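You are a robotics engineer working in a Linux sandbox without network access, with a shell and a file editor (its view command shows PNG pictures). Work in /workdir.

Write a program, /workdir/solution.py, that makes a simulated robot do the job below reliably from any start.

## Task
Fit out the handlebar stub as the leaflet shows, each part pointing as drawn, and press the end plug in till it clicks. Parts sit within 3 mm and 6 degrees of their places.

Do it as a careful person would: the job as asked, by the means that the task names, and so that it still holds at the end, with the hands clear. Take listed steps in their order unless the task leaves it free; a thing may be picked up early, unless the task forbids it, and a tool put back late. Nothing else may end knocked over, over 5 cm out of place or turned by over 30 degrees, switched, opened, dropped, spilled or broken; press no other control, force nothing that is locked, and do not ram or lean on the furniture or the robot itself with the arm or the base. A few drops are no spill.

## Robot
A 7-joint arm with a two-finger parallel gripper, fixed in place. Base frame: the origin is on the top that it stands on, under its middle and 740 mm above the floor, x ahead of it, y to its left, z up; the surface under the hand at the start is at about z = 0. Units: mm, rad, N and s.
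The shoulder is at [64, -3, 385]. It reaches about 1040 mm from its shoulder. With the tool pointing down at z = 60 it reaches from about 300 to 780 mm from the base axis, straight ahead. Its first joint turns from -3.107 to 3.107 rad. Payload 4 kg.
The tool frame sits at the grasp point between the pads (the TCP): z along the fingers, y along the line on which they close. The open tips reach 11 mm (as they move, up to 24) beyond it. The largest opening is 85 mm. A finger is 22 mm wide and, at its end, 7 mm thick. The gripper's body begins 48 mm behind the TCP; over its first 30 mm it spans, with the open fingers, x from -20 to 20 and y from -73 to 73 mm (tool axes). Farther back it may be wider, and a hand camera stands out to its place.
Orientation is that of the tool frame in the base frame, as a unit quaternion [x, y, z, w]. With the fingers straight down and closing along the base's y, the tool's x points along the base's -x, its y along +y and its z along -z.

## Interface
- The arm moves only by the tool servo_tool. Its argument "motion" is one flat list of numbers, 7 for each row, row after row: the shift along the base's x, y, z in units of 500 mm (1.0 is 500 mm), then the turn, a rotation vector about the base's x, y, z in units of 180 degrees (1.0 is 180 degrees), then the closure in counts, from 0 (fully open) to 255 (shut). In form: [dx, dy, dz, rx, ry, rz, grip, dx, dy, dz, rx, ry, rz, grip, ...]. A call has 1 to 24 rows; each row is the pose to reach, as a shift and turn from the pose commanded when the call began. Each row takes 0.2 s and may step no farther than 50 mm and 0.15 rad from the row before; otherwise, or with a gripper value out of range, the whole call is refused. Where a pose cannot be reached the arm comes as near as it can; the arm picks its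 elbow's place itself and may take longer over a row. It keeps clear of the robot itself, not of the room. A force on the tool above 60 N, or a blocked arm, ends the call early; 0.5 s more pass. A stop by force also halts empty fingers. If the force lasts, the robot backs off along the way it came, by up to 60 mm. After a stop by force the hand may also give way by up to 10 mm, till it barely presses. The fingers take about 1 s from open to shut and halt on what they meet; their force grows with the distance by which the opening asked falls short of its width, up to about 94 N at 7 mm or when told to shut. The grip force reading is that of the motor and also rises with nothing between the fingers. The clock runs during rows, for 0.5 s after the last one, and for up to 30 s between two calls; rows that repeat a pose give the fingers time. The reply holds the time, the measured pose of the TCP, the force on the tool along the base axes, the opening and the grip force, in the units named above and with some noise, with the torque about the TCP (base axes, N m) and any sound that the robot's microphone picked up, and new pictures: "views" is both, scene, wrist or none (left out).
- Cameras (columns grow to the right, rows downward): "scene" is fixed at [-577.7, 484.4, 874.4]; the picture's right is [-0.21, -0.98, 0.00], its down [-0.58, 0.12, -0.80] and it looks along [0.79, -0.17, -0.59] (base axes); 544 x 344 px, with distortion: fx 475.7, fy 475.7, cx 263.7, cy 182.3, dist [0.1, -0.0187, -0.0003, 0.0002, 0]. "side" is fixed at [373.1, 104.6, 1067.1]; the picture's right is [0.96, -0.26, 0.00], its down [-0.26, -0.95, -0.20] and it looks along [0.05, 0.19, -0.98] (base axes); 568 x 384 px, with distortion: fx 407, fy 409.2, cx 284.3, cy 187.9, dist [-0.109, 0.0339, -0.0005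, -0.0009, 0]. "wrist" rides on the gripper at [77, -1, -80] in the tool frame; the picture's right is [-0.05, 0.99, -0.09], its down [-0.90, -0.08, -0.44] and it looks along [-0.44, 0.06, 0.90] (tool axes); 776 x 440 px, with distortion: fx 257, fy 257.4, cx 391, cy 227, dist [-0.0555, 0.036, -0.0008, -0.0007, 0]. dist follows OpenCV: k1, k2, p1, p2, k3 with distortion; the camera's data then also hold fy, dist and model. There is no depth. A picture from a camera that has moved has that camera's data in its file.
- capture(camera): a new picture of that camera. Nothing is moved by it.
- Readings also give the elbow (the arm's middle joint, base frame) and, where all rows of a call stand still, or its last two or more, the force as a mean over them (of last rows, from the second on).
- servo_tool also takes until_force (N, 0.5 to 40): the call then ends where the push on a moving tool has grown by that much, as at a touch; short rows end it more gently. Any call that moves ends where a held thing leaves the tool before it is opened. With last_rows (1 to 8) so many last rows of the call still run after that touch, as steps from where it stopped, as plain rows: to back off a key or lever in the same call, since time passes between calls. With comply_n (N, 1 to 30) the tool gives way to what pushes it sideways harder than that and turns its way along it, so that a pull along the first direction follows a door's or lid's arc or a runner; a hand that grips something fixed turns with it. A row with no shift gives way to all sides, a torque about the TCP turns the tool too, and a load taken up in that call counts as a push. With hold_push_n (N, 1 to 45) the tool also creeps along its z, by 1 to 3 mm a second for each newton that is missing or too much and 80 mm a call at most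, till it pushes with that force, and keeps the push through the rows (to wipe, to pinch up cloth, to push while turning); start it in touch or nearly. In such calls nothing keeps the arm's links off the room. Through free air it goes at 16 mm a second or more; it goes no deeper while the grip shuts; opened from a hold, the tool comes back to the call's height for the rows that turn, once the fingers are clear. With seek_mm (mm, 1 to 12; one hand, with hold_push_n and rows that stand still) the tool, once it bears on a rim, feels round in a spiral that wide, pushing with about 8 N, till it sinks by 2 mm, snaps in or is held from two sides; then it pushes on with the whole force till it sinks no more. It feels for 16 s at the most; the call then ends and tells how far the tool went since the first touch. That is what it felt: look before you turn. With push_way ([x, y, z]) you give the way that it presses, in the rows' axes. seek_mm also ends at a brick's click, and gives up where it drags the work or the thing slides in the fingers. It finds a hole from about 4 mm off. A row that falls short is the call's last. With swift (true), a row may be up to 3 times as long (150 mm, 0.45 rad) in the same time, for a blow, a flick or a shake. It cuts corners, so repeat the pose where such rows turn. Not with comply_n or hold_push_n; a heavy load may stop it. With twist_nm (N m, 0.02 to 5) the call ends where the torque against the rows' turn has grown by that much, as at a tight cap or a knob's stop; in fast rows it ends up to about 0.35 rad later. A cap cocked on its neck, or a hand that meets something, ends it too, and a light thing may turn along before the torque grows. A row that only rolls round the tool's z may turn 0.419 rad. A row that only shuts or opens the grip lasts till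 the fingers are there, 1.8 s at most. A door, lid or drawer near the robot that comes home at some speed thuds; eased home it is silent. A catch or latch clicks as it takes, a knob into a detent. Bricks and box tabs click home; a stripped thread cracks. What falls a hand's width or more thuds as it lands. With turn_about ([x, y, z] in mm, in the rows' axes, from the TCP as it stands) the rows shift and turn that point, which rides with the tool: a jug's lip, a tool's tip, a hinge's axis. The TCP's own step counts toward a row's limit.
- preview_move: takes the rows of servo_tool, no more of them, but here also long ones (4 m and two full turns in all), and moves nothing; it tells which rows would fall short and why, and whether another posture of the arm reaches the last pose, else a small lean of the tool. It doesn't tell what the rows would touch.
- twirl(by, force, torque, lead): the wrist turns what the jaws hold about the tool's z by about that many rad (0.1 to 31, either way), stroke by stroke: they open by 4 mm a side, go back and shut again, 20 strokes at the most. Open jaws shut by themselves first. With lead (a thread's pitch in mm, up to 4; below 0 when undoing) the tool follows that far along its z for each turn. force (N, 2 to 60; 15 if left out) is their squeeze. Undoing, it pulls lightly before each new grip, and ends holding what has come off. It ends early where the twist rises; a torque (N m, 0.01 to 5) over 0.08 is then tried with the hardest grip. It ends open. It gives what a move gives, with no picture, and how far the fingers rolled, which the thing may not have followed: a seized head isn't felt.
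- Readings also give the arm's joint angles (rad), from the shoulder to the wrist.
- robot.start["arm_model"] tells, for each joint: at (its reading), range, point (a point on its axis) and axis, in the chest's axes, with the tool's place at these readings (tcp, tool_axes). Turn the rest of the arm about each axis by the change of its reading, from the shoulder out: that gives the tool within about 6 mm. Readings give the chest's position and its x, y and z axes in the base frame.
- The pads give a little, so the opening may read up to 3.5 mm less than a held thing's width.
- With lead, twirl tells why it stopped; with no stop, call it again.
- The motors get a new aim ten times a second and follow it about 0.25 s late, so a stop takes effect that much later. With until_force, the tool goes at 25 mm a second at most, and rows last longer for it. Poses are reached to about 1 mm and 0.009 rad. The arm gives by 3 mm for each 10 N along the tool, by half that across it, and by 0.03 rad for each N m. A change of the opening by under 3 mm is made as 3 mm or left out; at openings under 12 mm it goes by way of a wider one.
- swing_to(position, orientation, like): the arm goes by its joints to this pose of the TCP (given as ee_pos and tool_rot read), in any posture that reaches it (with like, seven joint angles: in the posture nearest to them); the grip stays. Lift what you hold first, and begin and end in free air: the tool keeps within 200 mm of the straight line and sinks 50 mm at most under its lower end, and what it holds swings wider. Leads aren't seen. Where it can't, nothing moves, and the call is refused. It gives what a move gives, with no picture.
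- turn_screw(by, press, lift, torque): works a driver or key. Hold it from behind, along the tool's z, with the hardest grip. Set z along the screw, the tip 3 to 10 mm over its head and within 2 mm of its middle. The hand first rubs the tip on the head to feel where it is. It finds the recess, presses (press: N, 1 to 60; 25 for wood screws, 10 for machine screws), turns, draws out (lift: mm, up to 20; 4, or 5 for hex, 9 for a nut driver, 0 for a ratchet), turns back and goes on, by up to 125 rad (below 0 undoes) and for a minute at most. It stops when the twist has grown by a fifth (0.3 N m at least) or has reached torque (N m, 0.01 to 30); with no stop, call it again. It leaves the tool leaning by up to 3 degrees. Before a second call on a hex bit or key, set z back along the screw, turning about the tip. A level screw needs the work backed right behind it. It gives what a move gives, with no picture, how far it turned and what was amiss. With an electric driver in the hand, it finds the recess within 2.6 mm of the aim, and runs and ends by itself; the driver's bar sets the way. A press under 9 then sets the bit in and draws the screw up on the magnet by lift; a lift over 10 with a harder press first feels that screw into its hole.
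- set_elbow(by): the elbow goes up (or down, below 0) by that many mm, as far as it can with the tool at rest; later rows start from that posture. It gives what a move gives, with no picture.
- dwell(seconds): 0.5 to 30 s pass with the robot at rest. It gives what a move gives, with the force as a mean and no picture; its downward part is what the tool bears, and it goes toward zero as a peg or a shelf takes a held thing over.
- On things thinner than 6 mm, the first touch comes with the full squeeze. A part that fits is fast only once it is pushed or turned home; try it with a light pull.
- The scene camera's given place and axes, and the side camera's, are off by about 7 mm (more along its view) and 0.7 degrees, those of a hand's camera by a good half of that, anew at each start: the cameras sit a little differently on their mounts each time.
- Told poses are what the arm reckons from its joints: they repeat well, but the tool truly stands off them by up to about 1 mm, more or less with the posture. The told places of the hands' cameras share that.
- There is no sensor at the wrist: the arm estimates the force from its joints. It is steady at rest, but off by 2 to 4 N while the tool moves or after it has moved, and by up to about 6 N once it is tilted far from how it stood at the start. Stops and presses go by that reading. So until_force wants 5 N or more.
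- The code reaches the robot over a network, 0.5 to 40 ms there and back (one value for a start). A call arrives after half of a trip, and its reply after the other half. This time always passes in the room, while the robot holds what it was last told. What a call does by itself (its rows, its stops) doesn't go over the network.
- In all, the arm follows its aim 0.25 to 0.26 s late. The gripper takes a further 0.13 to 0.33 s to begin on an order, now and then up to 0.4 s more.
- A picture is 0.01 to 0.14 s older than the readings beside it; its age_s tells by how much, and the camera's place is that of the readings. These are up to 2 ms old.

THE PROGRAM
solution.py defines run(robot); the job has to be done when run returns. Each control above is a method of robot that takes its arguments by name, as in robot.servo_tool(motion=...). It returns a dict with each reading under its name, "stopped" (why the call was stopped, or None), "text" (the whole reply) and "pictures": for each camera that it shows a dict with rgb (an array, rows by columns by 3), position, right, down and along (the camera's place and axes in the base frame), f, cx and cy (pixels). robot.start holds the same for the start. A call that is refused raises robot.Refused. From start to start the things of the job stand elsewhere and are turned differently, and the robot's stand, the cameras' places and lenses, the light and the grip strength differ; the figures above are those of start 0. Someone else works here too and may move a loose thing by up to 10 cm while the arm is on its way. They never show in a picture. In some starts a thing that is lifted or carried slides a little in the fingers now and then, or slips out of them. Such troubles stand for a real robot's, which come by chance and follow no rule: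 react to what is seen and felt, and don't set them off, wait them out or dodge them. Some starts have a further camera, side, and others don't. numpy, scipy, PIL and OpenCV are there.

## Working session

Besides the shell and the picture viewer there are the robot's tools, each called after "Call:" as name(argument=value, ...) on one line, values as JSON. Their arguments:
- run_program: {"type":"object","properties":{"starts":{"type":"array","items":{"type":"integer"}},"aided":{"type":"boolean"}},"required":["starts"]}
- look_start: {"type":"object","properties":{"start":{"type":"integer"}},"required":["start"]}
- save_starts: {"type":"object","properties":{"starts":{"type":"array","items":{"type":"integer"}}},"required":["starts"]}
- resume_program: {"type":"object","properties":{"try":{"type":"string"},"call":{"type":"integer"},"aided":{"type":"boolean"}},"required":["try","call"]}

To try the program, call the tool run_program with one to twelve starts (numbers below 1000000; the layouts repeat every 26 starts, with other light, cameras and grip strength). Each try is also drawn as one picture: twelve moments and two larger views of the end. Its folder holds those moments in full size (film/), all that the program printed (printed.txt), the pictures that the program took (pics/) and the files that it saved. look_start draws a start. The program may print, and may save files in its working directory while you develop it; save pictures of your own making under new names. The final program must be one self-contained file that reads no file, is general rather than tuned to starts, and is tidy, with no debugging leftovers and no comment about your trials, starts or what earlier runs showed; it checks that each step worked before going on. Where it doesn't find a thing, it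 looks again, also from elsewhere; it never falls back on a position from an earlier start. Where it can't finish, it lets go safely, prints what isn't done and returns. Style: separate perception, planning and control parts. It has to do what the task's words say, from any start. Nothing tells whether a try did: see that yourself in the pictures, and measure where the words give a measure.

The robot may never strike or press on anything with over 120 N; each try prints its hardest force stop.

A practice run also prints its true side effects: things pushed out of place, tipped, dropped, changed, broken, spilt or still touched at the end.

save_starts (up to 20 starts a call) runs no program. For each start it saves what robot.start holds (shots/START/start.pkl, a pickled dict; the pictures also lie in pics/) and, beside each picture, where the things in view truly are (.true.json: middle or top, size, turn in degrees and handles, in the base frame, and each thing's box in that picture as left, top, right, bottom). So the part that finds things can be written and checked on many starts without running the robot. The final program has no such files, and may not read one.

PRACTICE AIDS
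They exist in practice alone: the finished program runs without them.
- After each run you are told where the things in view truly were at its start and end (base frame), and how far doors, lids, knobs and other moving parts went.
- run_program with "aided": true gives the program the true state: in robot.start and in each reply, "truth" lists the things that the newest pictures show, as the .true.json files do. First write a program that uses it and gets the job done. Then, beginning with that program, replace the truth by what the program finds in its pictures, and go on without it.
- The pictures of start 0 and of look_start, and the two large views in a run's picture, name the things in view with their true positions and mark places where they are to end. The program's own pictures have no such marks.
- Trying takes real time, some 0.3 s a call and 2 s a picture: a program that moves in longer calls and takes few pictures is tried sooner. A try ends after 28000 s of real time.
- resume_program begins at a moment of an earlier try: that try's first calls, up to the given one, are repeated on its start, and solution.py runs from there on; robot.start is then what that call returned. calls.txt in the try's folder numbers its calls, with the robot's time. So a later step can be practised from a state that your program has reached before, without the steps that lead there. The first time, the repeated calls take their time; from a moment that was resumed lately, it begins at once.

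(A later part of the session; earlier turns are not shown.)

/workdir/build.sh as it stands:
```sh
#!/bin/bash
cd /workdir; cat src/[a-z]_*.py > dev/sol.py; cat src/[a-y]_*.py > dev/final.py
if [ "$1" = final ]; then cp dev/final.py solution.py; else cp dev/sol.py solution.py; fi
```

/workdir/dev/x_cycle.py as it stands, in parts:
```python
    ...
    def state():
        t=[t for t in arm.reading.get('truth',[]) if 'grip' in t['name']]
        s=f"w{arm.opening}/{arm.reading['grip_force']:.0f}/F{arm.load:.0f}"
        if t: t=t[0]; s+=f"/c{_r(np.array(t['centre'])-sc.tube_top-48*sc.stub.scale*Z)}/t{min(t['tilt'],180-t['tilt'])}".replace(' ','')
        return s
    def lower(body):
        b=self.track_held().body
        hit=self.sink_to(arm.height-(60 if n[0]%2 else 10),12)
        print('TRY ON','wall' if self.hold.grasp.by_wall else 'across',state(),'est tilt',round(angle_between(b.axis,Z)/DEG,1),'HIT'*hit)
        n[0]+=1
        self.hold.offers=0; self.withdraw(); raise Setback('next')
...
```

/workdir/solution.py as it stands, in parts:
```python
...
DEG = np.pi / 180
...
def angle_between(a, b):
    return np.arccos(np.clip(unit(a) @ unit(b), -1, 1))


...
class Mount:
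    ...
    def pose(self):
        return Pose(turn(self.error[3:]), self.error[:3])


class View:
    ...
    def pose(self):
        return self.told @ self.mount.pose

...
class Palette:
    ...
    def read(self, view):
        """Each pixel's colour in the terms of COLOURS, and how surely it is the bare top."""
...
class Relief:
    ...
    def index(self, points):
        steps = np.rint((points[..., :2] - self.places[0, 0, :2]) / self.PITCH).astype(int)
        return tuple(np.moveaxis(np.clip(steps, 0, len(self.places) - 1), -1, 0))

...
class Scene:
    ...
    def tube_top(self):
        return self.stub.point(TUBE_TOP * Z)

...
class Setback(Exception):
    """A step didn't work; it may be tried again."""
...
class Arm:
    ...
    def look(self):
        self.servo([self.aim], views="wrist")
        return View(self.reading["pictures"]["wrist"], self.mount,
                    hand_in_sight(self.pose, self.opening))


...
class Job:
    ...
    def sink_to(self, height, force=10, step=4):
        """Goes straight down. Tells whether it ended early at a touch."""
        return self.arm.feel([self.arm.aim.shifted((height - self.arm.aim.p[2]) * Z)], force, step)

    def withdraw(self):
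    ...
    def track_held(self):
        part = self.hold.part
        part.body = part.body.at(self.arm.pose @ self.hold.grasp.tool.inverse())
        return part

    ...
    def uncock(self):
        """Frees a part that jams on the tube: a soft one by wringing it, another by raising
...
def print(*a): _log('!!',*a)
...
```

```bash
cd /workdir; sed -n 312,408p src/h_plan.py; cat src/z_debug.py; cat dev/x_cycle.py
```

```text
            joints = self.kinematics.posture(Pose(poses[0].R, place), joints)
            strain = max(strain, self.kinematics.strain(joints))
        pivots = self.kinematics.forward(joints)[1]
        forearm = Rod("white", pivots[3], pivots[5], 75)
        return strain + 2 * (forearm.distance(self.scene.tube_top) < 0)

    def over_relief(self, poses, opening):
        """Whether the hand stays above the top and what isn't modelled on it."""
        for shape, distance in self.hand.pieces(round(opening)):
            if poses[0](shape.corners)[:, 2].min() < self.scene.level + distance - 0.5:
                return False
            for pose in poses:
                points = pose(shape.skin(10))
                if (points[:, 2] < self.heights[self.scene.relief.index(points)]).any():
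                    return False
        return True

    def clearance(self, poses, opening, body, carried=None):
        """The spare room between a body and the hand, with what it carries, on its way."""
        shifts = np.vstack([np.linspace(a.p, b.p, 2 + int(np.linalg.norm(b.p - a.p) / 7))
                            for a, b in zip(poses, poses[1:])]) - poses[0].p
        pieces = [(Body(shape, poses[0]), d) for shape, d in self.hand.pieces(round(opening))]
        room = 20.0
        for piece, distance in pieces + ([(carried, None)] if carried else []):
            corners = piece.corners
            low, high = corners.min(0) + shifts.min(0) - 25, corners.max(0) + shifts.max(0) + 25
            points = body.skin[np.all((body.skin > low) & (body.skin < high), 1)]
            if len(points):
                if piece is carried:
                    distance = min(0, piece.shape.gap(piece.own(points)) - 4)
                passing = shifts[shifts[:, 2] <= points[:, 2].max() - low[2]]
                swept = piece.own((points - passing[:, None]).reshape(-1, 3))
                room = min(room, piece.shape.gap(swept) * piece.scale - distance)
        return room

    def access(self, part, body, grasp, on_stub=False, aslant=False):
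        """The best way to a part's body in a grasp, or None. A leaning hand comes from
        above if it can, or rather along its fingers if it is to come aslant."""
        tool = body.pose @ grasp.tool
        if not self.kinematics.reaches(tool) or any(tool.distance(p, 100) < 40 for p in self.shunned):
            return None
        straight = self.scene.tube_top[2] + 30 - body.corners[:, 2].min() if on_stub else 60
        asides = [0 * Z] + ([] if on_stub or tool.R[2, 2] < -0.97 else [-50 * heading(bearing(tool.R[:, 2]))])
        for aside in asides[::-1] if aslant else asides:
            poses = self.way_up(tool, body, straight, aside)
            strain = self.arm_strain(poses) if poses else 2
            if strain <= 1 and (grasp.by_wall or self.clearance([tool, tool], grasp.width + 4, body) > 0):
                found = None
                for spare in (9,) if on_stub or grasp.by_wall else (18, 9):
                    option = Access(body, grasp, grasp.width + spare, poses,
                                    strain + 0.3 * aside.any() + 0.2 * (spare < 18), [])
                    found = cheapest([found, self.checked(option, part, on_stub)])
                    if found and found.cost < option.cost + 0.2 and not found.blockers:
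                        break
                if found:
                    return found
        return None

    def checked(self, access, part, on_stub):
        """The access with the cost of tight places and of loose parts in its way, or None."""
        poses, opening, body = access.poses, access.opening, access.body
        if (not self.over_relief(poses, opening)
                or not access.grasp.by_wall and self.clearance(poses, opening, body) < 0):
            return None
        tightest, blockers = 20, []
        for fixed in [self.scene.stub, *[p.body for p in self.scene.stack if p is not part], ROBOT_STAND]:
            room = self.clearance(poses, opening, fixed, None if on_stub else body)
            if room < (0 if on_stub else 2):
                return None
            tightest = tightest if on_stub else min(tightest, room)
        for other in self.scene.loose:
            if other is not part:
                room = self.clearance(poses, opening, other.body, body)
                if room < 2.5 or (on_stub and body.distance(other.body.skin).min() < 3):
                    blockers.append(other)
                else:
                    tightest = min(tightest, room)
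        return replace(access, blockers=blockers,
                       cost=access.cost + max(0, 10 - tightest) / 15 + self.BLOCKED * len(blockers))

    def picking(self, part, grasp):
        """The best way to a loose part, the grasp's own cost included."""
        body = part.body
        poses = [body.pose] + [body.pose @ part.kind.reversal(body.scale)] * part.kind.reversible
        way = cheapest(self.access(part, body.at(pose), grasp) for pose in poses
                       if (pose.R @ grasp.tool.R)[2, 2] < -0.4)
        return way and replace(way, cost=way.cost + grasp.cost)

    def mounting(self, part, grasp, yaws=None):
        """The best way to bring a part down the stub. Where the hand has no room, the
        part slides the last bit."""
        seat, best = self.scene.seat(part), None
        for slide, cost in part.kind.slides:
            for yaw in yaws or (ALL_YAWS if part.kind.round else [0]):
                if best is None or best.cost > cost + 0.25:
                    body = seat.at(seat.pose @ Pose(turn(Z * yaw), slide * Z))
                    found = self.access(part, body, grasp, on_stub=True)


# ---- dev only ----
import pickle as _pk, time as _tm, traceback as _tb
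_LOG=[]; _REC=[]
_LIVE=[]
def _log(*a):
    _LOG.append(' '.join(str(x) for x in a))
    if _LIVE: _LIVE[0].write(_LOG[-1]+'\n'); _LIVE[0].flush()
def _r(x,n=1): return np.round(np.asarray(x,float),n).tolist()
class _Proxy:
    def __init__(s,robot):
        s._r=robot; s.Refused=robot.Refused; s.start=robot.start; _REC.append(('start',{},s._strip(robot.start))); s.n=0
    def _strip(s,r):
        r=dict(r); r['pictures']={k:dict(p,rgb=cv2.imencode('.png',np.ascontiguousarray(p['rgb']),[cv2.IMWRITE_PNG_COMPRESSION,1])[1]) for k,p in r.get('pictures',{}).items()}; return r
    def __getattr__(s,name):
        def f(**k):
            try: r=getattr(s._r,name)(**k)
            except s.Refused as e: _REC.append((name,k,str(e))); _log('      REFUSED',name,e); raise
            s.n+=1
            _REC.append((name,k,s._strip(r)))
            o={a:b for a,b in k.items() if a not in('motion','views','position','orientation','like','push_way')}
            m=k.get('motion'); st=r['stopped']
            _log(f"      #{s.n} {r['time_s']:.0f}s {name[:5]}",(f"{len(m)//7}r {_r(np.array(m[-7:-4])*500)}" if m else ''),*o.values(),'->',_r(r['ee_pos']),'F',_r(r['wrist_force'],0),'w',r['grip_width'],r['grip_force'],'PIC' if r.get('pictures') else '',r.get('heard',''),('touch' if 'as much as was asked' in st else st) if st else '','SHORT' if 'reach' in r['text'] else '',r.get('the tool went since the first touch',''))
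            return r
        return f
def _wrap(cls,name,before=None,after=None):
    g=getattr(cls,name)
    def f(self,*a,**k):
        c=before(self,*a,**k) if before else None
        t=_tm.process_time(); r=g(self,*a,**k)
        if after: after(self,r,c,_tm.process_time()-t,*a,**k)
        return r
    setattr(cls,name,f)
def _b(b): return None if b is None else f"{_r(b.pose.p)} yaw {bearing(b.pose.R[:,0])/DEG:.1f} up {_r(b.pose.R[2],2)}"
def _acc(a):
    g=a.grasp; f=g.family; R=a.poses[0].R
    d=((f[0].centre,)+f[1:]) if f and isinstance(f[0],Pinch) else f"{_r(g.tool((0,0,14)),0)} w{g.width:.0f} lean {np.arccos(min(1,-R[2,2]))/DEG*np.sign(-R[2,0]):.0f}"
    return f"[{d} open {a.opening:.0f} n{len(a.poses)} c{a.cost:.2f} at {_r(a.body.pose.p,0)} tilt {np.arccos(np.clip(a.body.axis[2],-1,1))/DEG:.0f}]"
def _err(part,b):
    T=[t for t in next((r[2]['truth'] for r in _REC[::-1] if not isinstance(r[2],str) and r[2].get('truth')),[]) if t['name'].endswith(part.kind.name)]
    if not T or b is None: return ''
    c=(b.corners.min(0)+b.corners.max(0))/2; t=min(T,key=lambda t:np.linalg.norm(t['centre']-c))
    return f" | err {_r(c-t['centre'])} yaw {0 if part.kind.round else wrap(bearing(b.pose.R[:,0])-t['yaw']*DEG)/DEG:.1f} tilt {np.arccos(np.clip(b.axis[2],-1,1))/DEG:.0f}/{t.get('tilt')}"
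def _sh(self,r,b0,t,part,views,play,frame=None,**k):
    known=self.bodies(part); b=part.body; d,s=b0.pose.gap(b.pose); R=frame.R if frame else np.eye(3)
    _log('    follow',{STANDING:'top',LYING:'lying',IN_HAND:'hand',BY_WALL:'hand',ON_STUB:'stub'}[play],part.kind.name,'' if r else 'LOST','d',_r(d@R),'rot',_r(s@R/DEG),f'sup {support(b0,views,known):.2f}>{support(b,views,known):.2f}',
         f"off {b.pose.p[2]-self.seat(part).pose.p[2]:.1f} {self.yaw_on_stub(b)/DEG:.1f} merit {self.search_for(part,views,False).merit(b):.2f}" if play is ON_STUB else '',_err(part,b))
def _mv(s,r,c,t,p): _log('PLAN',*((r.part.kind.name,{'MOUNT':'stub','STRAIGHTEN':'stub'}.get(r.purpose.name,r.purpose.name),_acc(r.picking),_acc(r.placing)) if r else ['NONE']),f'{t:.1f}s')
_wrap(Scene,'follow',lambda s,p,*a,**k:p.body,_sh)
_wrap(Scene,'tube_offset',None,lambda s,r,c,t,*a:_log('    tube',_r(r,2)))
_wrap(Scene,'forget',lambda s,p:_log('    forget',p.kind.name))
_wrap(Scene,'locate',None,lambda s,r,c,t,p,v,*a:_log('    locate',p.kind.name,_b(r),r and round(s.search_for(p,v).merit(r),2),f'{t:.1f}s',_err(p,r)))
_wrap(Scene,'locate_on_stub',None,lambda s,r,c,t,p,v,*a:_log('    locate on stub',p.kind.name,_b(r),f'{t:.1f}s',_err(p,r)))
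_wrap(Scene,'__init__',None,lambda s,r,c,t,st,v:_log('scene',_b(s.stub),round(s.stub.scale,3),'top',_r(s.tube_top[2]),'mount',_r(v[0].mount.error[:3]),f'{t:.0f}s'))
_wrap(Planner,'next_move',None,_mv)
_wrap(Planner,'straightening',lambda s,p:_log('STRAIGHTEN',p.kind.name),_mv)
_wrap(Job,'line_up',None,lambda s,r,c,t,*a:_log('    rim',_r(r),'end',_r(s.way.poses[0].p)))
_wrap(Job,'set_down',lambda s,w:_log('    set_down',w and _acc(w)))
_print=print
def print(*a): _log('!!',*a)
_run=run
def run(robot):
    import resource
    _LIVE.append(open('log.txt','w'))
    try: _run(_Proxy(robot))
    except Exception: print(_tb.format_exc()[-900:])
    finally: _log('MB',resource.getrusage(0).ru_maxrss//1000,'cpu',round(_tm.process_time())); _pk.dump(_REC,open('rec.pkl','wb'))

COUNT=6
LEAFLET_ORDER=(GRIP,SHIFTER,LEVER,BELL,RING,RING,BAR_END,PLUG)
object.__setattr__(GRIP,'slides',tuple((a+52,b) for a,b in GRIP.slides))
def _only(self):
    self.survey(); sc=self.scene; arm=self.arm; n=[0]
    def state():
        t=[t for t in arm.reading.get('truth',[]) if 'grip' in t['name']]
        s=f"w{arm.opening}/{arm.reading['grip_force']:.0f}/F{arm.load:.0f}"
        if t: t=t[0]; s+=f"/c{_r(np.array(t['centre'])-sc.tube_top-48*sc.stub.scale*Z)}/t{min(t['tilt'],180-t['tilt'])}".replace(' ','')
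        return s
    def lower(body):
        b=self.track_held().body
        hit=self.sink_to(arm.height-(60 if n[0]%2 else 10),12)
        print('TRY ON','wall' if self.hold.grasp.by_wall else 'across',state(),'est tilt',round(angle_between(b.axis,Z)/DEG,1),'HIT'*hit)
        n[0]+=1
        self.hold.offers=0; self.withdraw(); raise Setback('next')
    self.lower=lower
    th=self.thread_on
    def thread(rim):
        print('   over',state()); th(rim)
    self.thread_on=thread
    for _ in range(26):
        try:
            if n[0]>=COUNT and not self.hold or sc.stack: break
            self.step(1)
        except Impasse as e:
            print(e); n[0]+=2
        except Setback as e:
            print(e)
    self.recover()
Job.run=_only
```

```bash
cd /workdir; cat src/f_scene.py; cat src/b_models.py
```

```text
# =============================================================================
# Perception: the scene
# =============================================================================

ALL_YAWS = np.arange(0, 360, 15) * DEG
ALL_DIRECTIONS = [np.sqrt(1 - z * z) * heading(2.4 * i) + z * Z
                  for i, z in enumerate(np.linspace(-0.97, 0.97, 36))]


def find_stub(views, near):
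    """The stub as the hand's camera shows it round a place, or None."""
    calibrate_on_fingers(views)
    found = []
    for foot in [near, *spot_stub_feet(views)[:4]]:
        if np.linalg.norm(foot - near) < 350 and any(v.shows(foot[None])[0] for v in views):
            search = Search(STUB, 1.0, views, Palette(views, foot))
            for guess in search.guesses([foot], 0, [np.eye(3)], ALL_YAWS)[:2]:
                stub = refine(guess, views, (10, 10, 5, 0, 0, 0.2), (5, 3, 2, 1.5))
                found.append((search.merit(stub), stub))
    merit, stub = max(found, key=lambda result: result[0], default=(0, None))
    return stub if merit > 0.25 else None


@dataclass(eq=False)
class Part:
    """One of the leaflet's parts. It has no body while its place isn't known. Tried
    are the grasps in which it has been let go in order to stand it up. Misfits count
    the failures that call for another kind of grasp."""

    kind: Kind
    body: Body = None
    tried: tuple = ()
    misfits: int = 0

    @property
    def upright(self):
        return self.kind.stands(self.body.pose)


@dataclass(frozen=True)
class Play:
    """How far a part may be off along and round three axes, as a rule and after a jolt,
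    and the blurs with which it is fitted as a rule."""

    usual: tuple
    jolt: tuple
    blurs: tuple = (3, 2, 1.2, 0.8)


STANDING = Play((1.5, 1.5, 0.3, 0, 0, 2 * DEG), (10, 10, 0, 0, 0, 0.2))
LYING = Play((1.5, 1.5, 0.4, DEG, DEG, 2 * DEG), (10, 10, 0, 0, 0, 0.2))
IN_HAND = Play((0.1,) * 3 + (0.1 * DEG,) * 3, (7, 0, 7, 0.15, 0.15, 0.15), (1.2, 0.8))
BY_WALL = Play((1.5, 0.5, 1.5) + (1.5 * DEG,) * 3, IN_HAND.jolt)
ON_STUB = Play((0.2, 0.2, 0.15, 0.3 * DEG, 0.3 * DEG, 2 * DEG), (0, 0, 12, 0, 0, 0.25))


class Scene:
    """The stub, the parts and the room round them. The stack holds the fitted parts."""

    def __init__(self, stub, views):
        calibrate_on_fingers(views)
        self.palette = Palette(views, stub.pose.p)
        search = Search(STUB, 1.0, views[::2], self.palette)
        guesses = search.guesses([stub.middle], 0, [np.eye(3)], ALL_YAWS)
        self.stub, = calibrate((guesses or [stub])[:1], views, (5, 3, 2, 1.5, 1))
        self.relief = Relief(self.stub.pose.p)
        self.parts, self.stack = [Part(kind) for kind in LEAFLET_ORDER], []
        self.lost_at, self.clutter = [], np.zeros_like(self.relief.nearby)
        self.find_missing(views)
        found = [p for p in self.loose if p.body.axis[2] > 0.999]
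        self.stub, *bodies = calibrate([self.stub] + [p.body for p in found], views, (1.5, 1, 0.7))
        for part, body in zip(found, bodies):
            part.body = body

    @property
    def level(self):
        return self.stub.pose.p[2]

    @property
    def tube_top(self):
        return self.stub.point(TUBE_TOP * Z)

    @property
    def missing(self):
        return [part for part in self.parts if part.body is None]

    @property
    def loose(self):
        return [part for part in self.parts if part.body and part not in self.stack]

    @property
    def due(self):
        """The parts that may go on next."""
        return [part for part in self.parts
                if part not in self.stack and part.kind is LEAFLET_ORDER[len(self.stack)]]

    def bodies(self, but=None):
        return [self.stub] + [p.body for p in self.parts if p.body and p is not but]

    def seat(self, part):
        """The part's body as the leaflet draws it."""
        step = (self.stack.index(part) if part in self.stack
                else LEAFLET_ORDER.index(part.kind, len(self.stack)))
        below = sum(kind.height for kind in LEAFLET_ORDER[:step])
        height = TUBE_TOP if part.kind is PLUG else COLLAR_TOP + below
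        return Body(part.kind.shape, Pose(self.stub.pose.R, self.stub.point(height * Z)),
                    self.stub.scale)

    def off_tube(self, body):
        """How far the tube's end is from the line of a part's bore."""
        return np.hypot(*body.pose.local(self.tube_top)[:2])

    def on_tube(self, body):
        return self.off_tube(body) < 6 and body.corners[:, 2].min() < self.tube_top[2] - 3.5

    def yaw_on_stub(self, body):
        return bearing(body.pose.R[:, 0] @ self.stub.pose.R)

    def sits_well(self, part):
        """Whether a fitted part points as drawn and is down. A plug is down at its click."""
        down = part.kind is PLUG or part.body.pose.p[2] < self.seat(part).pose.p[2] + 4
        return down and (part.kind.round or abs(self.yaw_on_stub(part.body)) < part.kind.slack * DEG)

    def search_for(self, part, views, alone=True):
        return Search(part.kind.shape, self.stub.scale, views, self.palette, self.bodies(part), alone)

    def sight(self, part, body, views):
        """How many times over the views show a body of the part."""
        return sum(view.shows(body.skin, self.bodies(part)).mean() for view in views)

    def locate(self, part, views):
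        """The part's body on the top, or None. It is looked for upright, then fallen, then
        leaning on something; the less likely a pose is, the more merit it has to show."""
        search, allowed = self.search_for(part, views), self.relief.top & ~self.clutter
        seeds, best, score = search.seeds(self.relief.places + 8 * Z, allowed, 6), None, 0
        for ups, count, leeway, doubt, enough in (
                ([Z], 4, (5, 5, 0, 0, 0, 0.2), 0, 1),
                (part.kind.fallen, 8, (5, 5, 0.3, 0.05, 0.05, 0.2), 0.05, 0.42),
                (ALL_DIRECTIONS, 16, (5, 5, 2, 0.2, 0.2, 0.2), 0.09, 0.33)):
            rests = [turn_onto(unit(up), Z) for up in ups]
            for guess in search.guesses(seeds[:1 + 24 // len(ups)], self.level, rests, ALL_YAWS, 3)[:count]:
                body = refine(guess, views, leeway, (4, 2.5, 1.5, 1), search.known)
                merit = search.merit(body) - doubt
                if merit > score and allowed[self.relief.index(body.middle)] and self.sight(part, body, views) > 1.4:
                    best, score = body, merit
            if score > enough:
                return best
        return None

    def locate_on_stub(self, part, views):
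        """The body of the part that went on last, or None. It may be at any height and
        turn, or hang cocked on the tube's end."""
        search, seat = self.search_for(part, views, alone=False), self.seat(part)
        turns = [seat.pose.R @ turn(Z * yaw) for yaw in ([0] if part.kind.round else ALL_YAWS)]
        level = [Pose(rotation, seat.pose.p + rise * Z) for rotation in turns
                 for rise in np.arange(0, self.tube_top[2] - seat.pose.p[2] + 1, 8)]
        cocked = [Pose(turn(heading(side) * tilt * DEG) @ rotation, self.tube_top - 4 * Z)
                  for rotation in turns for side in ALL_YAWS[::2] for tilt in (12, 28)]
        bodies = []
        for poses, leeway in ((level, (0.2, 0.2, 1, 0.005, 0.005, 0.2)), (cocked, (1, 1, 1, 0.1, 0.1, 0.2))):
            bodies += [refine(guess, views, leeway, (4, 2.5, 1.5, 1), search.known, guess.pose)
                       for guess in sorted(map(seat.at, poses), key=search.colour_share)[-4:]]
        return search.best(bodies, 0.33)

    def find_missing(self, views):
        """Looks for the parts that are missing, and for those that seem to have moved."""
        for view in views:
            self.relief.carve(view, self.palette)
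        moved = [part for part in self.loose if self.sight(part, part.body, views) > 1.5
                 and support(part.body, views, self.bodies(part)) < 0.35]
        plainest_last = BAR_END, RING, GRIP, SHIFTER, BELL, PLUG, LEVER
        for part in sorted(self.missing + moved, key=lambda p: plainest_last.index(p.kind)):
            part.body = self.locate(part, views) or part.body
        if not self.missing:
            self.clutter = np.isfinite(self.relief.heights(self.bodies()))

    def forget(self, part):
        self.lost_at.append(np.append(part.body.middle[:2], self.level))
        part.body = None

    def watch(self, view):
        """Forgets the loose parts in whose place the view shows the bare top."""
        for part in self.loose:
            inside, others = part.body.point(part.kind.shape.filling[::7]), self.bodies(part)
            seen = view.shows(inside, others)
            bare = sample(self.palette.read(view)[1], view.project(inside[seen]))
            if seen.mean() > 0.5 and bare.mean() > 0.6 and support(part.body, [view], others) < 0.3:
                self.forget(part)

    def follow(self, part, views, play, frame=None, earlier=()):
        """Fits a part anew, also to the earlier views unless it has had a jolt since.
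        Tells whether the views bear it out, as far as they show it."""
        others = self.bodies(part)
        frame = frame or Pose(p=part.body.pose.p if part in self.stack else part.body.middle)
        if self.sight(part, part.body, views) < 0.25:
            return True
        body = refine(part.body, [*earlier, *views], play.usual, play.blurs, others, frame)
        nudges = [0 * np.array(play.jolt)] + [sign * n for n in np.diag(play.jolt) if n.any() for sign in (-1, 1)]
        starts = [frame @ Pose(turn(n[3:]), n[:3]) @ frame.inverse() @ part.body.pose for n in nudges]
        bodies = [body] + [refine(body.at(start), views, np.maximum(np.divide(play.jolt, 4.5), play.usual),
                                  (8, 5, 3, 2, 1.2, 0.8), others, frame) for start in starts]
        supports = [support(b, views, others) - 0.15 * (b is not body) for b in bodies]
        if max(supports) < 0.27:
            return False
        body = bodies[np.argmax(supports)]
        unspun = Pose(turn_onto(part.body.axis, body.axis) @ part.body.pose.R, body.pose.p)
        part.body = body.at(unspun) if part.kind.round else body
        return True

    def check_stack(self, views):
        """Fits the parts on the stub anew. Forgets the last one if it isn't there."""
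        last = self.stack[-1]
        for part in self.stack[:-1]:
            if not part.kind.round:
                self.follow(part, views, ON_STUB)
        self.follow(last, views, ON_STUB)
        body = (self.search_for(last, views, alone=False).best([last.body], 0.25)
                or self.locate_on_stub(last, views))
        if body:
            last.body = body
        else:
            self.forget(self.stack.pop())

    def tube_offset(self, view):
        """How far the tube's end seems to stand off its place from the arm's posture."""
        end = replace(self.stub, shape=TUBE_END)
        seen = refine(end, [view], (0.3, 0.3, 0.12, 0, 0, 0), (2.5, 1.5, 1), self.bodies()[1:])
        return seen.pose.p - end.pose.p


# =============================================================================
# Models of the parts, the stub and the hand
# =============================================================================

BORE = 11.45
TUBE_RADIUS = 11.1
TUBE_TOP = 206.5
COLLAR_TOP = 22.0

# Logarithms of red over green and blue over green against white paper, and of the
# brightness against the top: the usual values, then their spreads.
COLOURS = {
    "teal": ((-0.15, 0.0, -0.3), (0.07, 0.08, 0.35)),
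    "steel": ((0.02, 0.0, 0.0), (0.07, 0.1, 0.6)),
    "grey": ((-0.01, 0.02, -0.27), (0.05, 0.08, 0.3)),
    "white": ((-0.01, -0.01, 0.35), (0.05, 0.07, 0.25)),
    "black": ((0.06, -0.04, -1.3), (0.12, 0.18, 0.45)),
    "yellow": ((0.13, -0.85, 0.12), (0.1, 0.3, 0.3)),
    "brass": ((0.26, -0.75, -0.3), (0.13, 0.3, 0.45)),
    "orange": ((0.52, -0.6, -0.1), (0.18, 0.35, 0.4)),
    "blue": ((-0.25, 0.68, -0.2), (0.25, 0.26, 0.5)),
}


def sleeve(colour, radius, height):
    """A bored round body, as its chamfered edges show it."""
    return Rod(colour, (0, 0, 0.4), (0, 0, height - 0.4), radius, BORE)


def mark(height, *corners):
    return [(x, y, height) for x, y in corners]


STUB = Shape(
    Box("teal", (-44.8, 44.8), (-34.8, 34.8), (0.3, 7.5)),
    Rod("teal", (0, 0, 7.5), (0, 0, COLLAR_TOP - 0.5), 17),
    Rod("steel", (0, 0, COLLAR_TOP), (0, 0, 186), TUBE_RADIUS, rims=(0,)),
    Rod("steel", (0, 0, 185), (0, 0, TUBE_TOP), TUBE_RADIUS, 8.9, rims=(1,)),
    marks=[mark(8, (21.6, -5.1), (31, -5.1), (31, -12.3), (44.5, 0), (31, 12.3),
                (31, 5.1), (21.6, 5.1))])
TUBE_END = Shape(Rod("steel", (0, 0, 170), (0, 0, TUBE_TOP), TUBE_RADIUS, 8.9, rims=(1,)))


@dataclass(frozen=True)
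class Pinch:
    """A place for the pads on an upright part. Their lowest corner goes a depth below
    the centre. Yaws are the sides on which the hand's camera may be, and lean is the
    best lean toward that side (degrees). Spots tell where on the pads the centre may
    lie, from -1 at one edge to 1 at the other."""

    centre: tuple
    width: float
    depth: float
    yaws: tuple = tuple(range(0, 360, 15))
    lean: float = 0
    cost: float = 0.0
    spots: tuple = (0,)


def awkward_pinch(width, height):
    """On the bored body from any side, if only with the edges of the pads."""
    return Pinch((0, 0, height / 2), width, height / 2 - 1.5, tuple(range(0, 360, 10)),
                 cost=2.5, spots=(0, -0.8, 0.8))


@dataclass(frozen=True, eq=False)
class Kind:
    """A kind of part. Its frame has z along the bore and, once it is fitted as the
    leaflet draws it, x along the arrow on the stub's foot. A round one is the same at
    any turn about z, a reversible one when turned over about x. Fallen lists the
    directions that may point up when it lies on another face. Spans are the centres,
    directions and widths of the pinches that then suit it best. Slack is the angle
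    (degrees) by which it may seem to point wrong before it is set straight. Slides are
    the heights over its seat at which it may be let go, with their costs."""

    name: str
    height: float
    shape: Shape
    pinches: tuple
    fallen: tuple
    spans: tuple = ()
    round: bool = False
    reversible: bool = False
    soft: bool = False
    slack: float = 3.5
    slides: tuple = ((0, 0), (5, 0.6), (12, 1.2), (25, 2))

    def tilt(self, up):
        """How far from upright it is with this direction up."""
        return np.arccos(np.clip(abs(up[2]) if self.reversible else up[2], -1, 1))

    def stands(self, pose):
        return self.tilt(pose.R[2]) < 4 * DEG

    def reversal(self, scale):
        return Pose(turn(X * np.pi), self.height * scale * Z)


BLADE = [(50.1, 0, 14.5), (45.2, 0, 35.4), (46.1, 0, 60.1), (53.1, 0, 90.6), (60.1, 0, 102.6)]

SHIFTER = Kind(
    "gear shifter", 14,
    Shape(sleeve("grey", 15.6, 14),
          Box("grey", (-48.6, -14.6), (-15.1, 15.1), (0.8, 13.5)),
          Box("yellow", (-71.4, -48.6), (-11.7, -5.2), (2.9, 13.1)),
          marks=[mark(14, (-44.4, -6.1), (-22, -6.1), (-22, 6.1), (-44.4, 6.1))]),
    pinches=(Pinch((-34, 0, 7), 31, 5.5, (180,)), Pinch((-30, 0, 7), 31, 5.5, (0,)),
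             Pinch((0, 0, 7), 31.2, 5.5, (-20, 0, 20), cost=0.5), awkward_pinch(31.2, 14),
             Pinch((-42, 0, 7), 31, 5.5, (180,), cost=0.8, spots=(0, -0.6, 0.6)),
             Pinch((-16.5, 0, 7), 64.4, 5.5, (90, 270), cost=1.5, spots=(-0.7, 0.7))),
    fallen=(-Z, Y, -Y))
LEVER = Kind(
    "brake lever", 16,
    Shape(sleeve("steel", 15.7, 16),
          Box("steel", (-22.7, -15), (-5.6, 5.6), (2.4, 13.4)),
          Box("steel", (15, 58), (-6.4, 6.4), (0.8, 15.2)),
          *[Rod("black", a, b, 5, rims=()) for a, b in zip(BLADE[:3], BLADE[1:4])],
          Rod("black", BLADE[3], BLADE[4], 5, rims=(1,))),
    pinches=(Pinch((53, 0, 90), 10, 12, (180,), lean=-10),
             Pinch((53, 0, 90), 10, 12, (0,), cost=0.8), awkward_pinch(31.4, 16)),
    fallen=((-0.16, 1, 0), (-0.16, -1, 0), (-1, 0, 0.07)))
BELL = Kind(
    "bell", 12,
    Shape(sleeve("black", 15, 12),
          Box("black", (-5.8, 5.8), (-22.1, -14), (0.6, 4)),
          Box("black", (-5.8, 5.8), (-22.1, -19), (4, 25.4)),
          Rod("brass", (0, -22.1, 21.4), (0, -27.8, 21.4), 17.6, rims=(0,)),
          Dome("brass", (0, -27.3, 21.4), (0, -40.8, 21.4), 17.6)),
    pinches=(Pinch((0, 0, 6), 30, 4.5, tuple(range(45, 136, 15))),
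             Pinch((0, -25, 21.4), 35.2, 10, (90, 270), cost=0.8), awkward_pinch(30, 12)),
    fallen=(Y, (0, 0.41, 0.91), (0, -0.59, -0.81), (1, -0.1, 0.1), (-1, -0.1, 0.1)),
    spans=(((0, -12.9, 15.5), Y, 56),))
RING = Kind(
    "lock ring", 10, Shape(sleeve("orange", 16, 10)),
    pinches=(Pinch((0, 0, 5), 32, 3.5),), fallen=(X,), round=True, reversible=True,
    slides=((0, 0), (15, 0.4), (30, 0.75), (45, 1.1)))
GRIP = Kind(
    "rubber grip", 96, Shape(sleeve("black", 15.5, 96)),
    pinches=(Pinch((0, 0, 82), 31, 13),), fallen=(X,), round=True, reversible=True, soft=True,
    slides=((0, 0), (5, 0.1), (15, 0.4), (30, 1), (44, 1.1), (48, 1.4)))
BAR_END = Kind(
    "bar end", 24,
    Shape(sleeve("blue", 16.5, 24),
          Box("blue", (-23, -15.5), (-5.7, 5.7), (6.2, 17.8)),
          Rod("blue", (13, 0, 12), (114.1, 0, 12), 11.1, rims=(1,))),
    pinches=(Pinch((0, 0, 12), 33, 9, (160, 180, 200)),
             Pinch((0, 0, 12), 33, 9, (-20, 0, 20), cost=0.3),
             Pinch((40, 0, 12), 22.2, 9, (0, 180), cost=0.6), awkward_pinch(33, 24)),
    fallen=((-0.05, 1, 0),), spans=(((0, 13.5, 12), Z, 24), ((0, -13.5, 12), Z, 24)),
    reversible=True, slack=2.5)
PLUG = Kind(
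    "end plug", 9,
    Shape(Rod("white", (0, 0, 0.3), (0, 0, 7.8), 14),
          Rod("white", (0, 0, -14), (0, 0, 0.3), 8.3, rims=(0,))),
    pinches=(Pinch((0, 0, 4), 28, 5),), fallen=(-Z, (0.93, 0, 0.37), X), round=True,
    slides=((4, 0),))

LEAFLET_ORDER = (SHIFTER, LEVER, BELL, RING, GRIP, RING, BAR_END, PLUG)

MAST = np.array([-70, 115])
ROBOT_STAND = Body(Shape(Box("black", (-130, 135), (-145, 230), (0, 115)),
                         Rod("black", (*MAST, 100), (*MAST, 700), 90),
                         Rod("white", (60, 0, 100), (60, 0, 440), 75)), Pose())

OPENINGS, COUNTS = (0, 13.1, 31.9, 52.1, 69.5, 85.2), (255, 215, 160, 100, 50, 0)
PAD_WIDTH, PAD_LENGTH = 22, 37.5
PAD_MIDDLE = Pose(p=14 * Z)
OPEN_PAD_EDGES = np.vstack([
    line_samples(*np.multiply(line, (1, side, 1)), pitch) for side in (-1, 1) for *line, pitch in [
        ((-11, 42.6, -22), (-11, 42.6, 6), 1), ((-6, 42.6, 11), (6, 42.6, 11), 1),
        ((9.6, 44, 9.6), (9.6, 48.5, 9.6), 0.3), ((11, 44, -26.5), (11, 49, -26.5), 0.5),
        ((9, 42.6, -26.5), (-9, 42.6, -26.5), 2)]])


def finger_reach(opening):
    """How far the finger tips stand beyond the TCP: they swing on links."""
    return 24 - 57.15 + np.sqrt(57.15 ** 2 - (opening / 2 - 6.2) ** 2)


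def link(a, b, width, thickness):
    """A bar of a finger's linkage between two (y, z) places of the tool frame."""
    a, b = np.array([0, *a]), np.array([0, *b])
    slant = turn(X * np.arctan2(a[1] - b[1], b[2] - a[2]))
    return Box("black", (-width / 2, width / 2), (-thickness / 2, thickness / 2),
               (-4, np.linalg.norm(b - a) + 4), Pose(slant, a))


def finger_solids(opening):
    tip, y = finger_reach(opening), opening / 2
    knee = np.interp(opening, (13, 85), (56, 63)), np.interp(opening, (13, 85), (-63, -84))
    solids = []
    for side in (-1, 1):
        solids += [
            Box("black", (-11, 11), (side * y, side * (y + 7)), (tip - PAD_LENGTH, tip)),
            Box("black", (-7.5, 7.5), (side * (y + 6), side * (y + 13)), (tip - 42, tip - 4.5)),
            link((side * (y + 7.5), tip - 45), (side * (y + 24), tip - 48), 27, 13),
            link((side * (y + 7), tip - 45), (side * 12.7, -76), 37, 12),
            link((side * (y + 25), tip - 48), (side * knee[0], knee[1]), 39, 12),
            link((side * 30, -84), (side * knee[0], knee[1]), 20, 20)]
    return solids


PALM = (Box("black", (-16, 16), (-24, 24), (-70, -48)),
        Box("black", (-18, 18), (-42, 42), (-100, -66)),
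        Rod("black", (0, 0, -97), (0, 0, -250), 39))


def hand_in_sight(tool, opening):
    """What the hand's camera sees of the hand."""
    return Body(Shape(*finger_solids(opening), *PALM), tool)


class Hand:
    """The gripper with its camera, whose pose is given, in the tool frame."""

    def __init__(self, camera):
        self.wrist = Shape(*PALM,
                           Rod("white", (0, 0, -245), (0, 0, -350), 52),
                           Box("black", (-55, -33), (-18, 18), (-116, -79)),
                           Box("white", (30, 77), (-47, 47), (-162, -136)),
                           Box("black", (-13, 13), (-13, 13), (-27, -1), camera),
                           Rod("black", (35, 0, -117), camera((0, 0, -18)), 7))

    @lru_cache(64)
    def pieces(self, opening):
        """Pads, links and wrist, each with the distance that it keeps from things."""
        fingers = finger_solids(opening)
        pads = fingers[0], fingers[len(fingers) // 2]
        return ((Shape(*pads), 1), (Shape(*[s for s in fingers if s not in pads]), 3),
                (self.wrist, 6))
```

```bash
cd /workdir; ls runs | tail -12; cat dev/lg.sh; for d in runs/048_*; do echo $d; grep -h -B2 'TRY ON' $(find $d -name log.txt) | cut -c1-170 | grep -v '^--' | grep -A1 -B1 -- '-60\|HIT' | head -14; done
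```

```text
046_start10
046_start24
046_start8
046_start9
047_start11
047_start26
047_start35
047_start9
048_start10
048_start18
048_start19
048_start24
#!/bin/bash
# lg.sh start : compact log of the newest run on that start
d=$(ls -d /workdir/runs/*_start$1 2>/dev/null | tail -1); [ -d /workdir/runs/$1 ] && d=/workdir/runs/$1
sed 's/  */ /g; s/\.0\([],]\)/\1/g; s/, /,/g' $d/log.txt
runs/048_start10
      #412 988s servo 12r [-1.1, 0.8, -45.9] 12 -> [388.8, 308.2, 292.1] F [-1.0, -0.0, -1.0] w 4.5 61.7   touch  
!! TRY ON wall w4.5/62/F-1/c[-0.1,0.5,-23.7]/t1 est tilt 0.9 HIT
    follow hand rubber grip  d [-0.3, -0.2, 0.6] rot [0.1, -0.5, -0.1] sup 0.76>0.79   | err [0.3, -1.1, -0.4] yaw 0.0 tilt 0/1
--
      #475 1118s servo 13r [-0.5, 0.6, -47.7] 12 -> [388.3, 308.7, 293.8] F [-2.0, 1.0, -3.0] w 4.5 62.2   touch  
!! TRY ON wall w4.5/62/F-3/c[-0.1,0.5,-21.7]/t1 est tilt 0.4 HIT
runs/048_start18
      #57 134s servo 3r [-0.3, 0.3, -9.6] 12 -> [467.8, 263.7, 283.1] F [-2.0, -2.0, 2.0] w 3.6 32.9   touch  
!! TRY ON wall w3.6/33/F2/c[0.9,1.7,-17.3]/t2 est tilt 0.7 HIT
      #113 261s servo 12r [-0.7, -1.4, -46.7] 12 -> [441.2, 244.7, 280.2] F [1.0, 2.0, 0.0] w 3.6 32.6   touch  
      #114 262s servo 13r [-0.2, -1.3, -46.5] 12 -> [441.3, 244.9, 279.1] F [2.0, 3.0, -1.0] w 3.6 32.3   touch  
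!! TRY ON wall w3.6/32/F-1/c[-0.1,-0.3,-22.3]/t1 est tilt 0.7 HIT
runs/048_start19
!! TRY ON wall w4.0/80/F-1/c[-0.1,1.2,-17.4]/t2 est tilt 0.6 
      #88 192s servo 16r [0.0, 0.0, -60.2] 12 -> [489.5, 279.0, 314.8] F [2.0, -4.0, -3.0] w 5.2 81.4   touch  
      #89 194s servo 14r [-1.5, 0.2, -52.2] 12 -> [489.2, 278.7, 314.5] F [4.0, -2.0, -2.0] w 5.2 81.3   touch  
!! TRY ON wall w5.2/81/F-2/c[-0.1,1.2,-17.4]/t2 est tilt 0.5 HIT
runs/048_start24
      #94 205s servo 13r [-1.2, 0.3, -50.9] 12 -> [507.7, 227.6, 315.6] F [2.0, -2.0, -1.0] w 3.9 89.8   touch  
!! TRY ON wall w3.9/90/F-1/c[-1.1,0.1,-19.4]/t2 est tilt 0.1 HIT
    follow hand rubber grip  d [-0.2, -0.6, 0.6] rot [0.1, -0.3, -0.1] sup 0.70>0.80   | err [1.4, -0.6, 1.2] yaw 0.0 tilt 0/2
--
    follow hand rubber grip  d [-0.2, -0.1, 0.3] rot [0.0, -0.1, -0.0] sup 0.79>0.80   | err [1.4, -0.3, -0.0] yaw 0.0 tilt 0/2
      #170 358s servo 16r [0.0, 0.0, -60.0] 12 -> [509.1, 226.5, 266.2] F [6.0, -4.0, 2.0] w 3.9 89.6     
!! TRY ON wall w3.9/90/F2/c[-0.1,-0.9,-68.4]/t0 est tilt 0.1 
--
      #241 502s servo 15r [-1.1, 0.3, -55.7] 12 -> [502.5, 227.0, 321.0] F [3.0, -2.0, -0.0] w 3.9 89.8   touch  
!! TRY ON wall w3.9/90/F-0/c[-1.1,0.1,-13.4]/t2 est tilt 0.6 HIT
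```

```bash
cd /workdir; python - <<'E'
s=open('dev/x_cycle.py').read()
a=s.index("    def lower(body):"); b=s.index("    th=self.thread_on")
s=s[:a]+'''    def lower(body):
        b=self.track_held().body; log=[]
        for _ in range(4):
            end = arm.height + body.pose.p[2] - self.track_held().body.pose.p[2]
            if arm.height < end + 4 or not self.sink_to(end + 3, 12) or arm.height < end + 20:
                log.append('END %.0f'%(arm.height-end)); break
            log.append('jam %.0f'%(sc.tube_top[2]-self.track_held().body.pose.p[2]))
            self.uncock(); log.append('F%.0f'%arm.load)
        arm.look()
        print('TRY ON','wall' if self.hold.grasp.by_wall else 'across',state(),'est tilt',round(angle_between(b.axis,Z)/DEG,1),*log)
        n[0]+=1
        self.hold.offers=0; self.withdraw(); raise Setback('next')
    self.lower=lower
'''+s[b:]
open('dev/x_cycle.py','w').write(s)
E
./build.sh; cat dev/x_cycle.py >> solution.py
```

```text
(no output)
```

Call:
run_program(starts=[24,19,9,26], aided=true)

```text
start 24: the program ran to its end; ended at 451 s after 213 calls; force stops 0; side effects: none; picture: runs/049_start24/film.png
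truly, at the start (base frame, mm): gear shifter middle [640.0, 256.0, 3.0], turned 123.0 degrees; brake lever middle [354.0, 311.0, 52.0], turned 141.0 degrees; brass bell middle [762.0, 280.0, 17.0], turned -48.0 degrees; lock ring middle [568.0, 283.0, 1.0], turned 11.0 degrees; rubber grip middle [636.0, 192.0, 47.0], turned 0.0 degrees; lock ring middle [741.0, 183.0, 1.0], turned -127.0 degrees; blue bar end middle [446.0, 329.0, 9.0], turned -107.0 degrees; end plug middle [415.0, 225.0, 8.0], turned -45.0 degrees; brass thumb nut middle [219.0, 216.0, 100.0], turned -4.0 degrees; clamping flange middle [219.0, 216.0, 88.0], turned -4.0 degrees; felt wheel middle [219.0, 216.0, 75.0], turned -4.0 degrees
truly, at the end (base frame, mm): gear shifter middle [640.0, 256.0, 3.0], turned 123.0 degrees; brake lever middle [354.0, 311.0, 52.0], turned 141.0 degrees; brass bell middle [762.0, 280.0, 17.0], turned -48.0 degrees; lock ring middle [568.0, 283.0, 1.0], turned 11.0 degrees; rubber grip middle [510.0, 208.0, 71.0], turned 141.0 degrees; lock ring middle [741.0, 183.0, 1.0], turned -127.0 degrees; blue bar end middle [446.0, 329.0, 9.0], turned -107.0 degrees; end plug middle [415.0, 225.0, 8.0], turned -45.0 degrees; brass thumb nut middle [219.0, 216.0, 100.0], turned -4.0 degrees; clamping flange middle [219.0, 216.0, 88.0], turned -4.0 degrees; felt wheel middle [219.0, 216.0, 75.0], turned -4.0 degrees; worn wheel middle [219.0, 216.0, 58.0], turned -4.0 degrees

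start 19: the program ran to its end; ended at 312 s after 143 calls; force stops 0; side effects: none; picture: runs/049_start19/film.png
truly, at the start (base frame, mm): gear shifter middle [438.0, 400.0, 2.0], turned 114.0 degrees; brake lever middle [481.0, 175.0, 50.0], turned 28.0 degrees; brass bell middle [684.0, 324.0, 16.0], turned 137.0 degrees; lock ring middle [555.0, 349.0, 0.0], turned 23.0 degrees; rubber grip middle [593.0, 193.0, 45.0], turned 165.0 degrees; lock ring middle [521.0, 108.0, 0.0], turned -130.0 degrees; blue bar end middle [327.0, 268.0, 7.0], turned -134.0 degrees; end plug middle [660.0, 201.0, 7.0], turned -128.0 degrees; brass thumb nut middle [196.0, 236.0, 106.0], turned 3.0 degrees; clamping flange middle [196.0, 236.0, 93.0], turned 3.0 degrees; felt wheel middle [196.0, 236.0, 79.0], turned 3.0 degrees; worn wheel middle [196.0, 236.0, 61.0], turned 3.0 degrees; handlebar leaflet middle [564.0, 570.0, 121.0], turned 2.0 degrees; arbor shaft middle [196.0, 236.0, 58.0], turned 3.0 degrees
truly, at the end (base frame, mm): gear shifter middle [438.0, 400.0, 2.0], turned 114.0 degrees; brake lever middle [481.0, 175.0, 50.0], turned 28.0 degrees; brass bell middle [684.0, 324.0, 16.0], turned 137.0 degrees; lock ring middle [555.0, 349.0, 0.0], turned 23.0 degrees; rubber grip middle [485.0, 262.0, 69.0], turned 108.0 degrees; lock ring middle [521.0, 108.0, 0.0], turned -130.0 degrees; blue bar end middle [327.0, 268.0, 7.0], turned -134.0 degrees; end plug middle [660.0, 201.0, 7.0], turned -128.0 degrees; brass thumb nut middle [196.0, 236.0, 106.0], turned 3.0 degrees; clamping flange middle [196.0, 236.0, 93.0], turned 3.0 degrees; felt wheel middle [196.0, 236.0, 79.0], turned 3.0 degrees; worn wheel middle [196.0, 236.0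, 61.0], turned 3.0 degrees

start 9: the program ran to its end; ended at 1145 s after 528 calls; force stops 0; side effects: stub grip is still touched; stub grip does not stay where it was left; picture: runs/049_start9/film.png
truly, at the start (base frame, mm): gear shifter middle [670.0, 9.0, -2.0], turned -61.0 degrees; brake lever middle [633.0, 224.0, 40.0], turned 163.0 degrees; brass bell middle [593.0, 85.0, 10.0], turned 94.0 degrees; lock ring middle [805.0, 149.0, -4.0], turned 159.0 degrees; rubber grip middle [436.0, 208.0, 36.0], turned 177.0 degrees; lock ring middle [375.0, 252.0, -4.0], turned -128.0 degrees; blue bar end middle [497.0, 290.0, 3.0], turned 49.0 degrees; end plug middle [377.0, 116.0, 2.0], turned -33.0 degrees
truly, at the end (base frame, mm): gear shifter middle [670.0, 9.0, -2.0], turned -61.0 degrees; brake lever middle [633.0, 224.0, 40.0], turned 163.0 degrees; brass bell middle [593.0, 85.0, 10.0], turned 94.0 degrees; lock ring middle [805.0, 149.0, -4.0], turned 159.0 degrees; rubber grip middle [495.0, 183.0, 304.0], turned 49.0 degrees; lock ring middle [375.0, 252.0, -4.0], turned -128.0 degrees; blue bar end middle [497.0, 290.0, 3.0], turned 49.0 degrees; end plug middle [377.0, 116.0, 2.0], turned -33.0 degrees; brass thumb nut middle [202.0, 177.0, 100.0], turned -1.0 degrees; felt wheel middle [202.0, 177.0, 74.0], turned -1.0 degrees; worn wheel middle [202.0, 177.0, 56.0], turned -1.0 degrees; handlebar leaflet middle [642.0, 495.0, 124.0], turned -3.0 degrees

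start 26: the program ran to its end; ended at 623 s after 299 calls; force stops 0; side effects: none; picture: runs/049_start26/film.png
truly, at the start (base frame, mm): gear shifter middle [436.0, 219.0, 7.0], turned 64.0 degrees; brake lever middle [479.0, 441.0, 50.0], turned -68.0 degrees; brass bell middle [288.0, 412.0, 19.0], turned -139.0 degrees; lock ring middle [657.0, 321.0, 5.0], turned -64.0 degrees; rubber grip middle [143.0, 333.0, 45.0], turned 31.0 degrees; lock ring middle [538.0, 163.0, 5.0], turned 38.0 degrees; blue bar end middle [617.0, 238.0, 11.0], turned 12.0 degrees; end plug middle [382.0, 394.0, 11.0], turned -112.0 degrees; brass thumb nut middle [83.0, 282.0, 110.0], turned 6.0 degrees
truly, at the end (base frame, mm): gear shifter middle [436.0, 219.0, 7.0], turned 64.0 degrees; brake lever middle [479.0, 441.0, 50.0], turned -68.0 degrees; brass bell middle [288.0, 412.0, 19.0], turned -139.0 degrees; lock ring middle [657.0, 321.0, 5.0], turned -64.0 degrees; rubber grip middle [576.0, 57.0, 45.0], turned 45.0 degrees; lock ring middle [538.0, 163.0, 5.0], turned 38.0 degrees; blue bar end middle [617.0, 238.0, 11.0], turned 12.0 degrees; end plug middle [382.0, 394.0, 11.0], turned -112.0 degrees
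```

```bash
cd /workdir; for s in 24 19 9 26; do echo == $s; dev/lg.sh $s | grep '!!' | cut -c1-150; done
```

```text
== 24
!! it slid in the fingers
!! over w3.9/90/F-1/c[-0.3,0.3,3.4]/t2
!! TRY ON wall w3.9/90/F4/c[-0.3,-0.7,-95.6]/t0 est tilt 0.2 END 4
!! next
!! it slid in the fingers
!! over w3.9/90/F0/c[-1.3,0.3,2.4]/t2
!! TRY ON wall w3.9/90/F5/c[-0.3,-0.7,-95.6]/t0 est tilt 0.1 END 5
!! it slipped out of the fingers
!! it didn't go onto the tube
!! it slid in the fingers
!! over w3.9/90/F-0/c[-0.3,1.3,3.4]/t3
!! TRY ON wall w3.9/89/F6/c[-0.3,-0.7,-95.6]/t0 est tilt 0.1 jam 9 F10 END 4
!! it slipped out of the fingers
== 19
!! it slipped out of the fingers
!! it didn't go onto the tube
!! over w4.0/81/F-4/c[-0.2,1.2,3.5]/t1
!! TRY ON wall w4.0/81/F-2/c[0.8,0.2,-95.5]/t0 est tilt 0.2 jam 22 F-4 END 5
!! it slipped out of the fingers
== 9
!! it doesn't stay round when it is taken by its wall
!! over w27.9/17/F-0/c[-0.5,-0,-3.1]/t1
!! TRY ON across w27.6/17/F2/c[0.5,-1,-112.1]/t0 est tilt 1.4 END 3
!! next
!! over w28.9/17/F0/c[0.5,-0,-4.1]/t0
!! TRY ON across w28.9/17/F3/c[0.5,-1,-113.1]/t0 est tilt 0.1 END 3
!! next
!! it didn't go onto the tube
!! it doesn't stay round when it is taken by its wall
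!! over w27.9/9/F-0/c[0.5,-0,-3.1]/t1
!! TRY ON across w27.9/9/F2/c[0.5,-1,-109.1]/t0 est tilt 0.9 END 2
!! next
!! it slipped out of the fingers
!! it didn't go onto the tube
!! it doesn't stay round when it is taken by its wall
!! it didn't go onto the tube
!! it doesn't stay round when it is taken by its wall
!! over w27.9/10/F0/c[2.5,-1,-3.1]/t2
!! TRY ON across w27.6/10/F2/c[0.5,-1,-99.1]/t0 est tilt 1.7 END 4
!! next
!! it slid in the fingers
!! it slipped out of the fingers
!! it slid in the fingers
!! it didn't go onto the tube
== 26
!! it doesn't stay round when it is taken by its wall
!! it didn't go onto the tube
!! it doesn't stay round when it is taken by its wall
!! over w29.6/14/F-0/c[0,0.8,-2.5]/t0
!! TRY ON across w29.2/14/F4/c[0,-0.2,-117.5]/t0 est tilt 0.1 END 3
!! next
!! over w28.5/19/F2/c[1,-0.2,-1.5]/t1
!! TRY ON across w28.5/19/F3/c[0,0.8,-114.5]/t0 est tilt 0.1 END 3
!! next
!! over w28.9/8/F3/c[1,0.8,-2.5]/t1
!! TRY ON across w28.5/8/F2/c[0,0.8,-114.5]/t0 est tilt 0.1 END 3
!! next
!! over w28.9/14/F4/c[1,-0.2,-1.5]/t1
!! TRY ON across w28.5/18/F3/c[0,0.8,-113.5]/t0 est tilt 0.6 END 3
!! next
!! over w28.5/11/F1/c[1,0.8,-2.5]/t1
!! TRY ON across w28.5/11/F4/c[0,-0.2,-114.5]/t0 est tilt 0.1 END 3
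!! next
!! over w28.5/20/F3/c[1,-0.2,-2.5]/t1
!! TRY ON across w28.5/20/F2/c[0,-0.2,-113.5]/t0 est tilt 0.2 END 3
!! next
```

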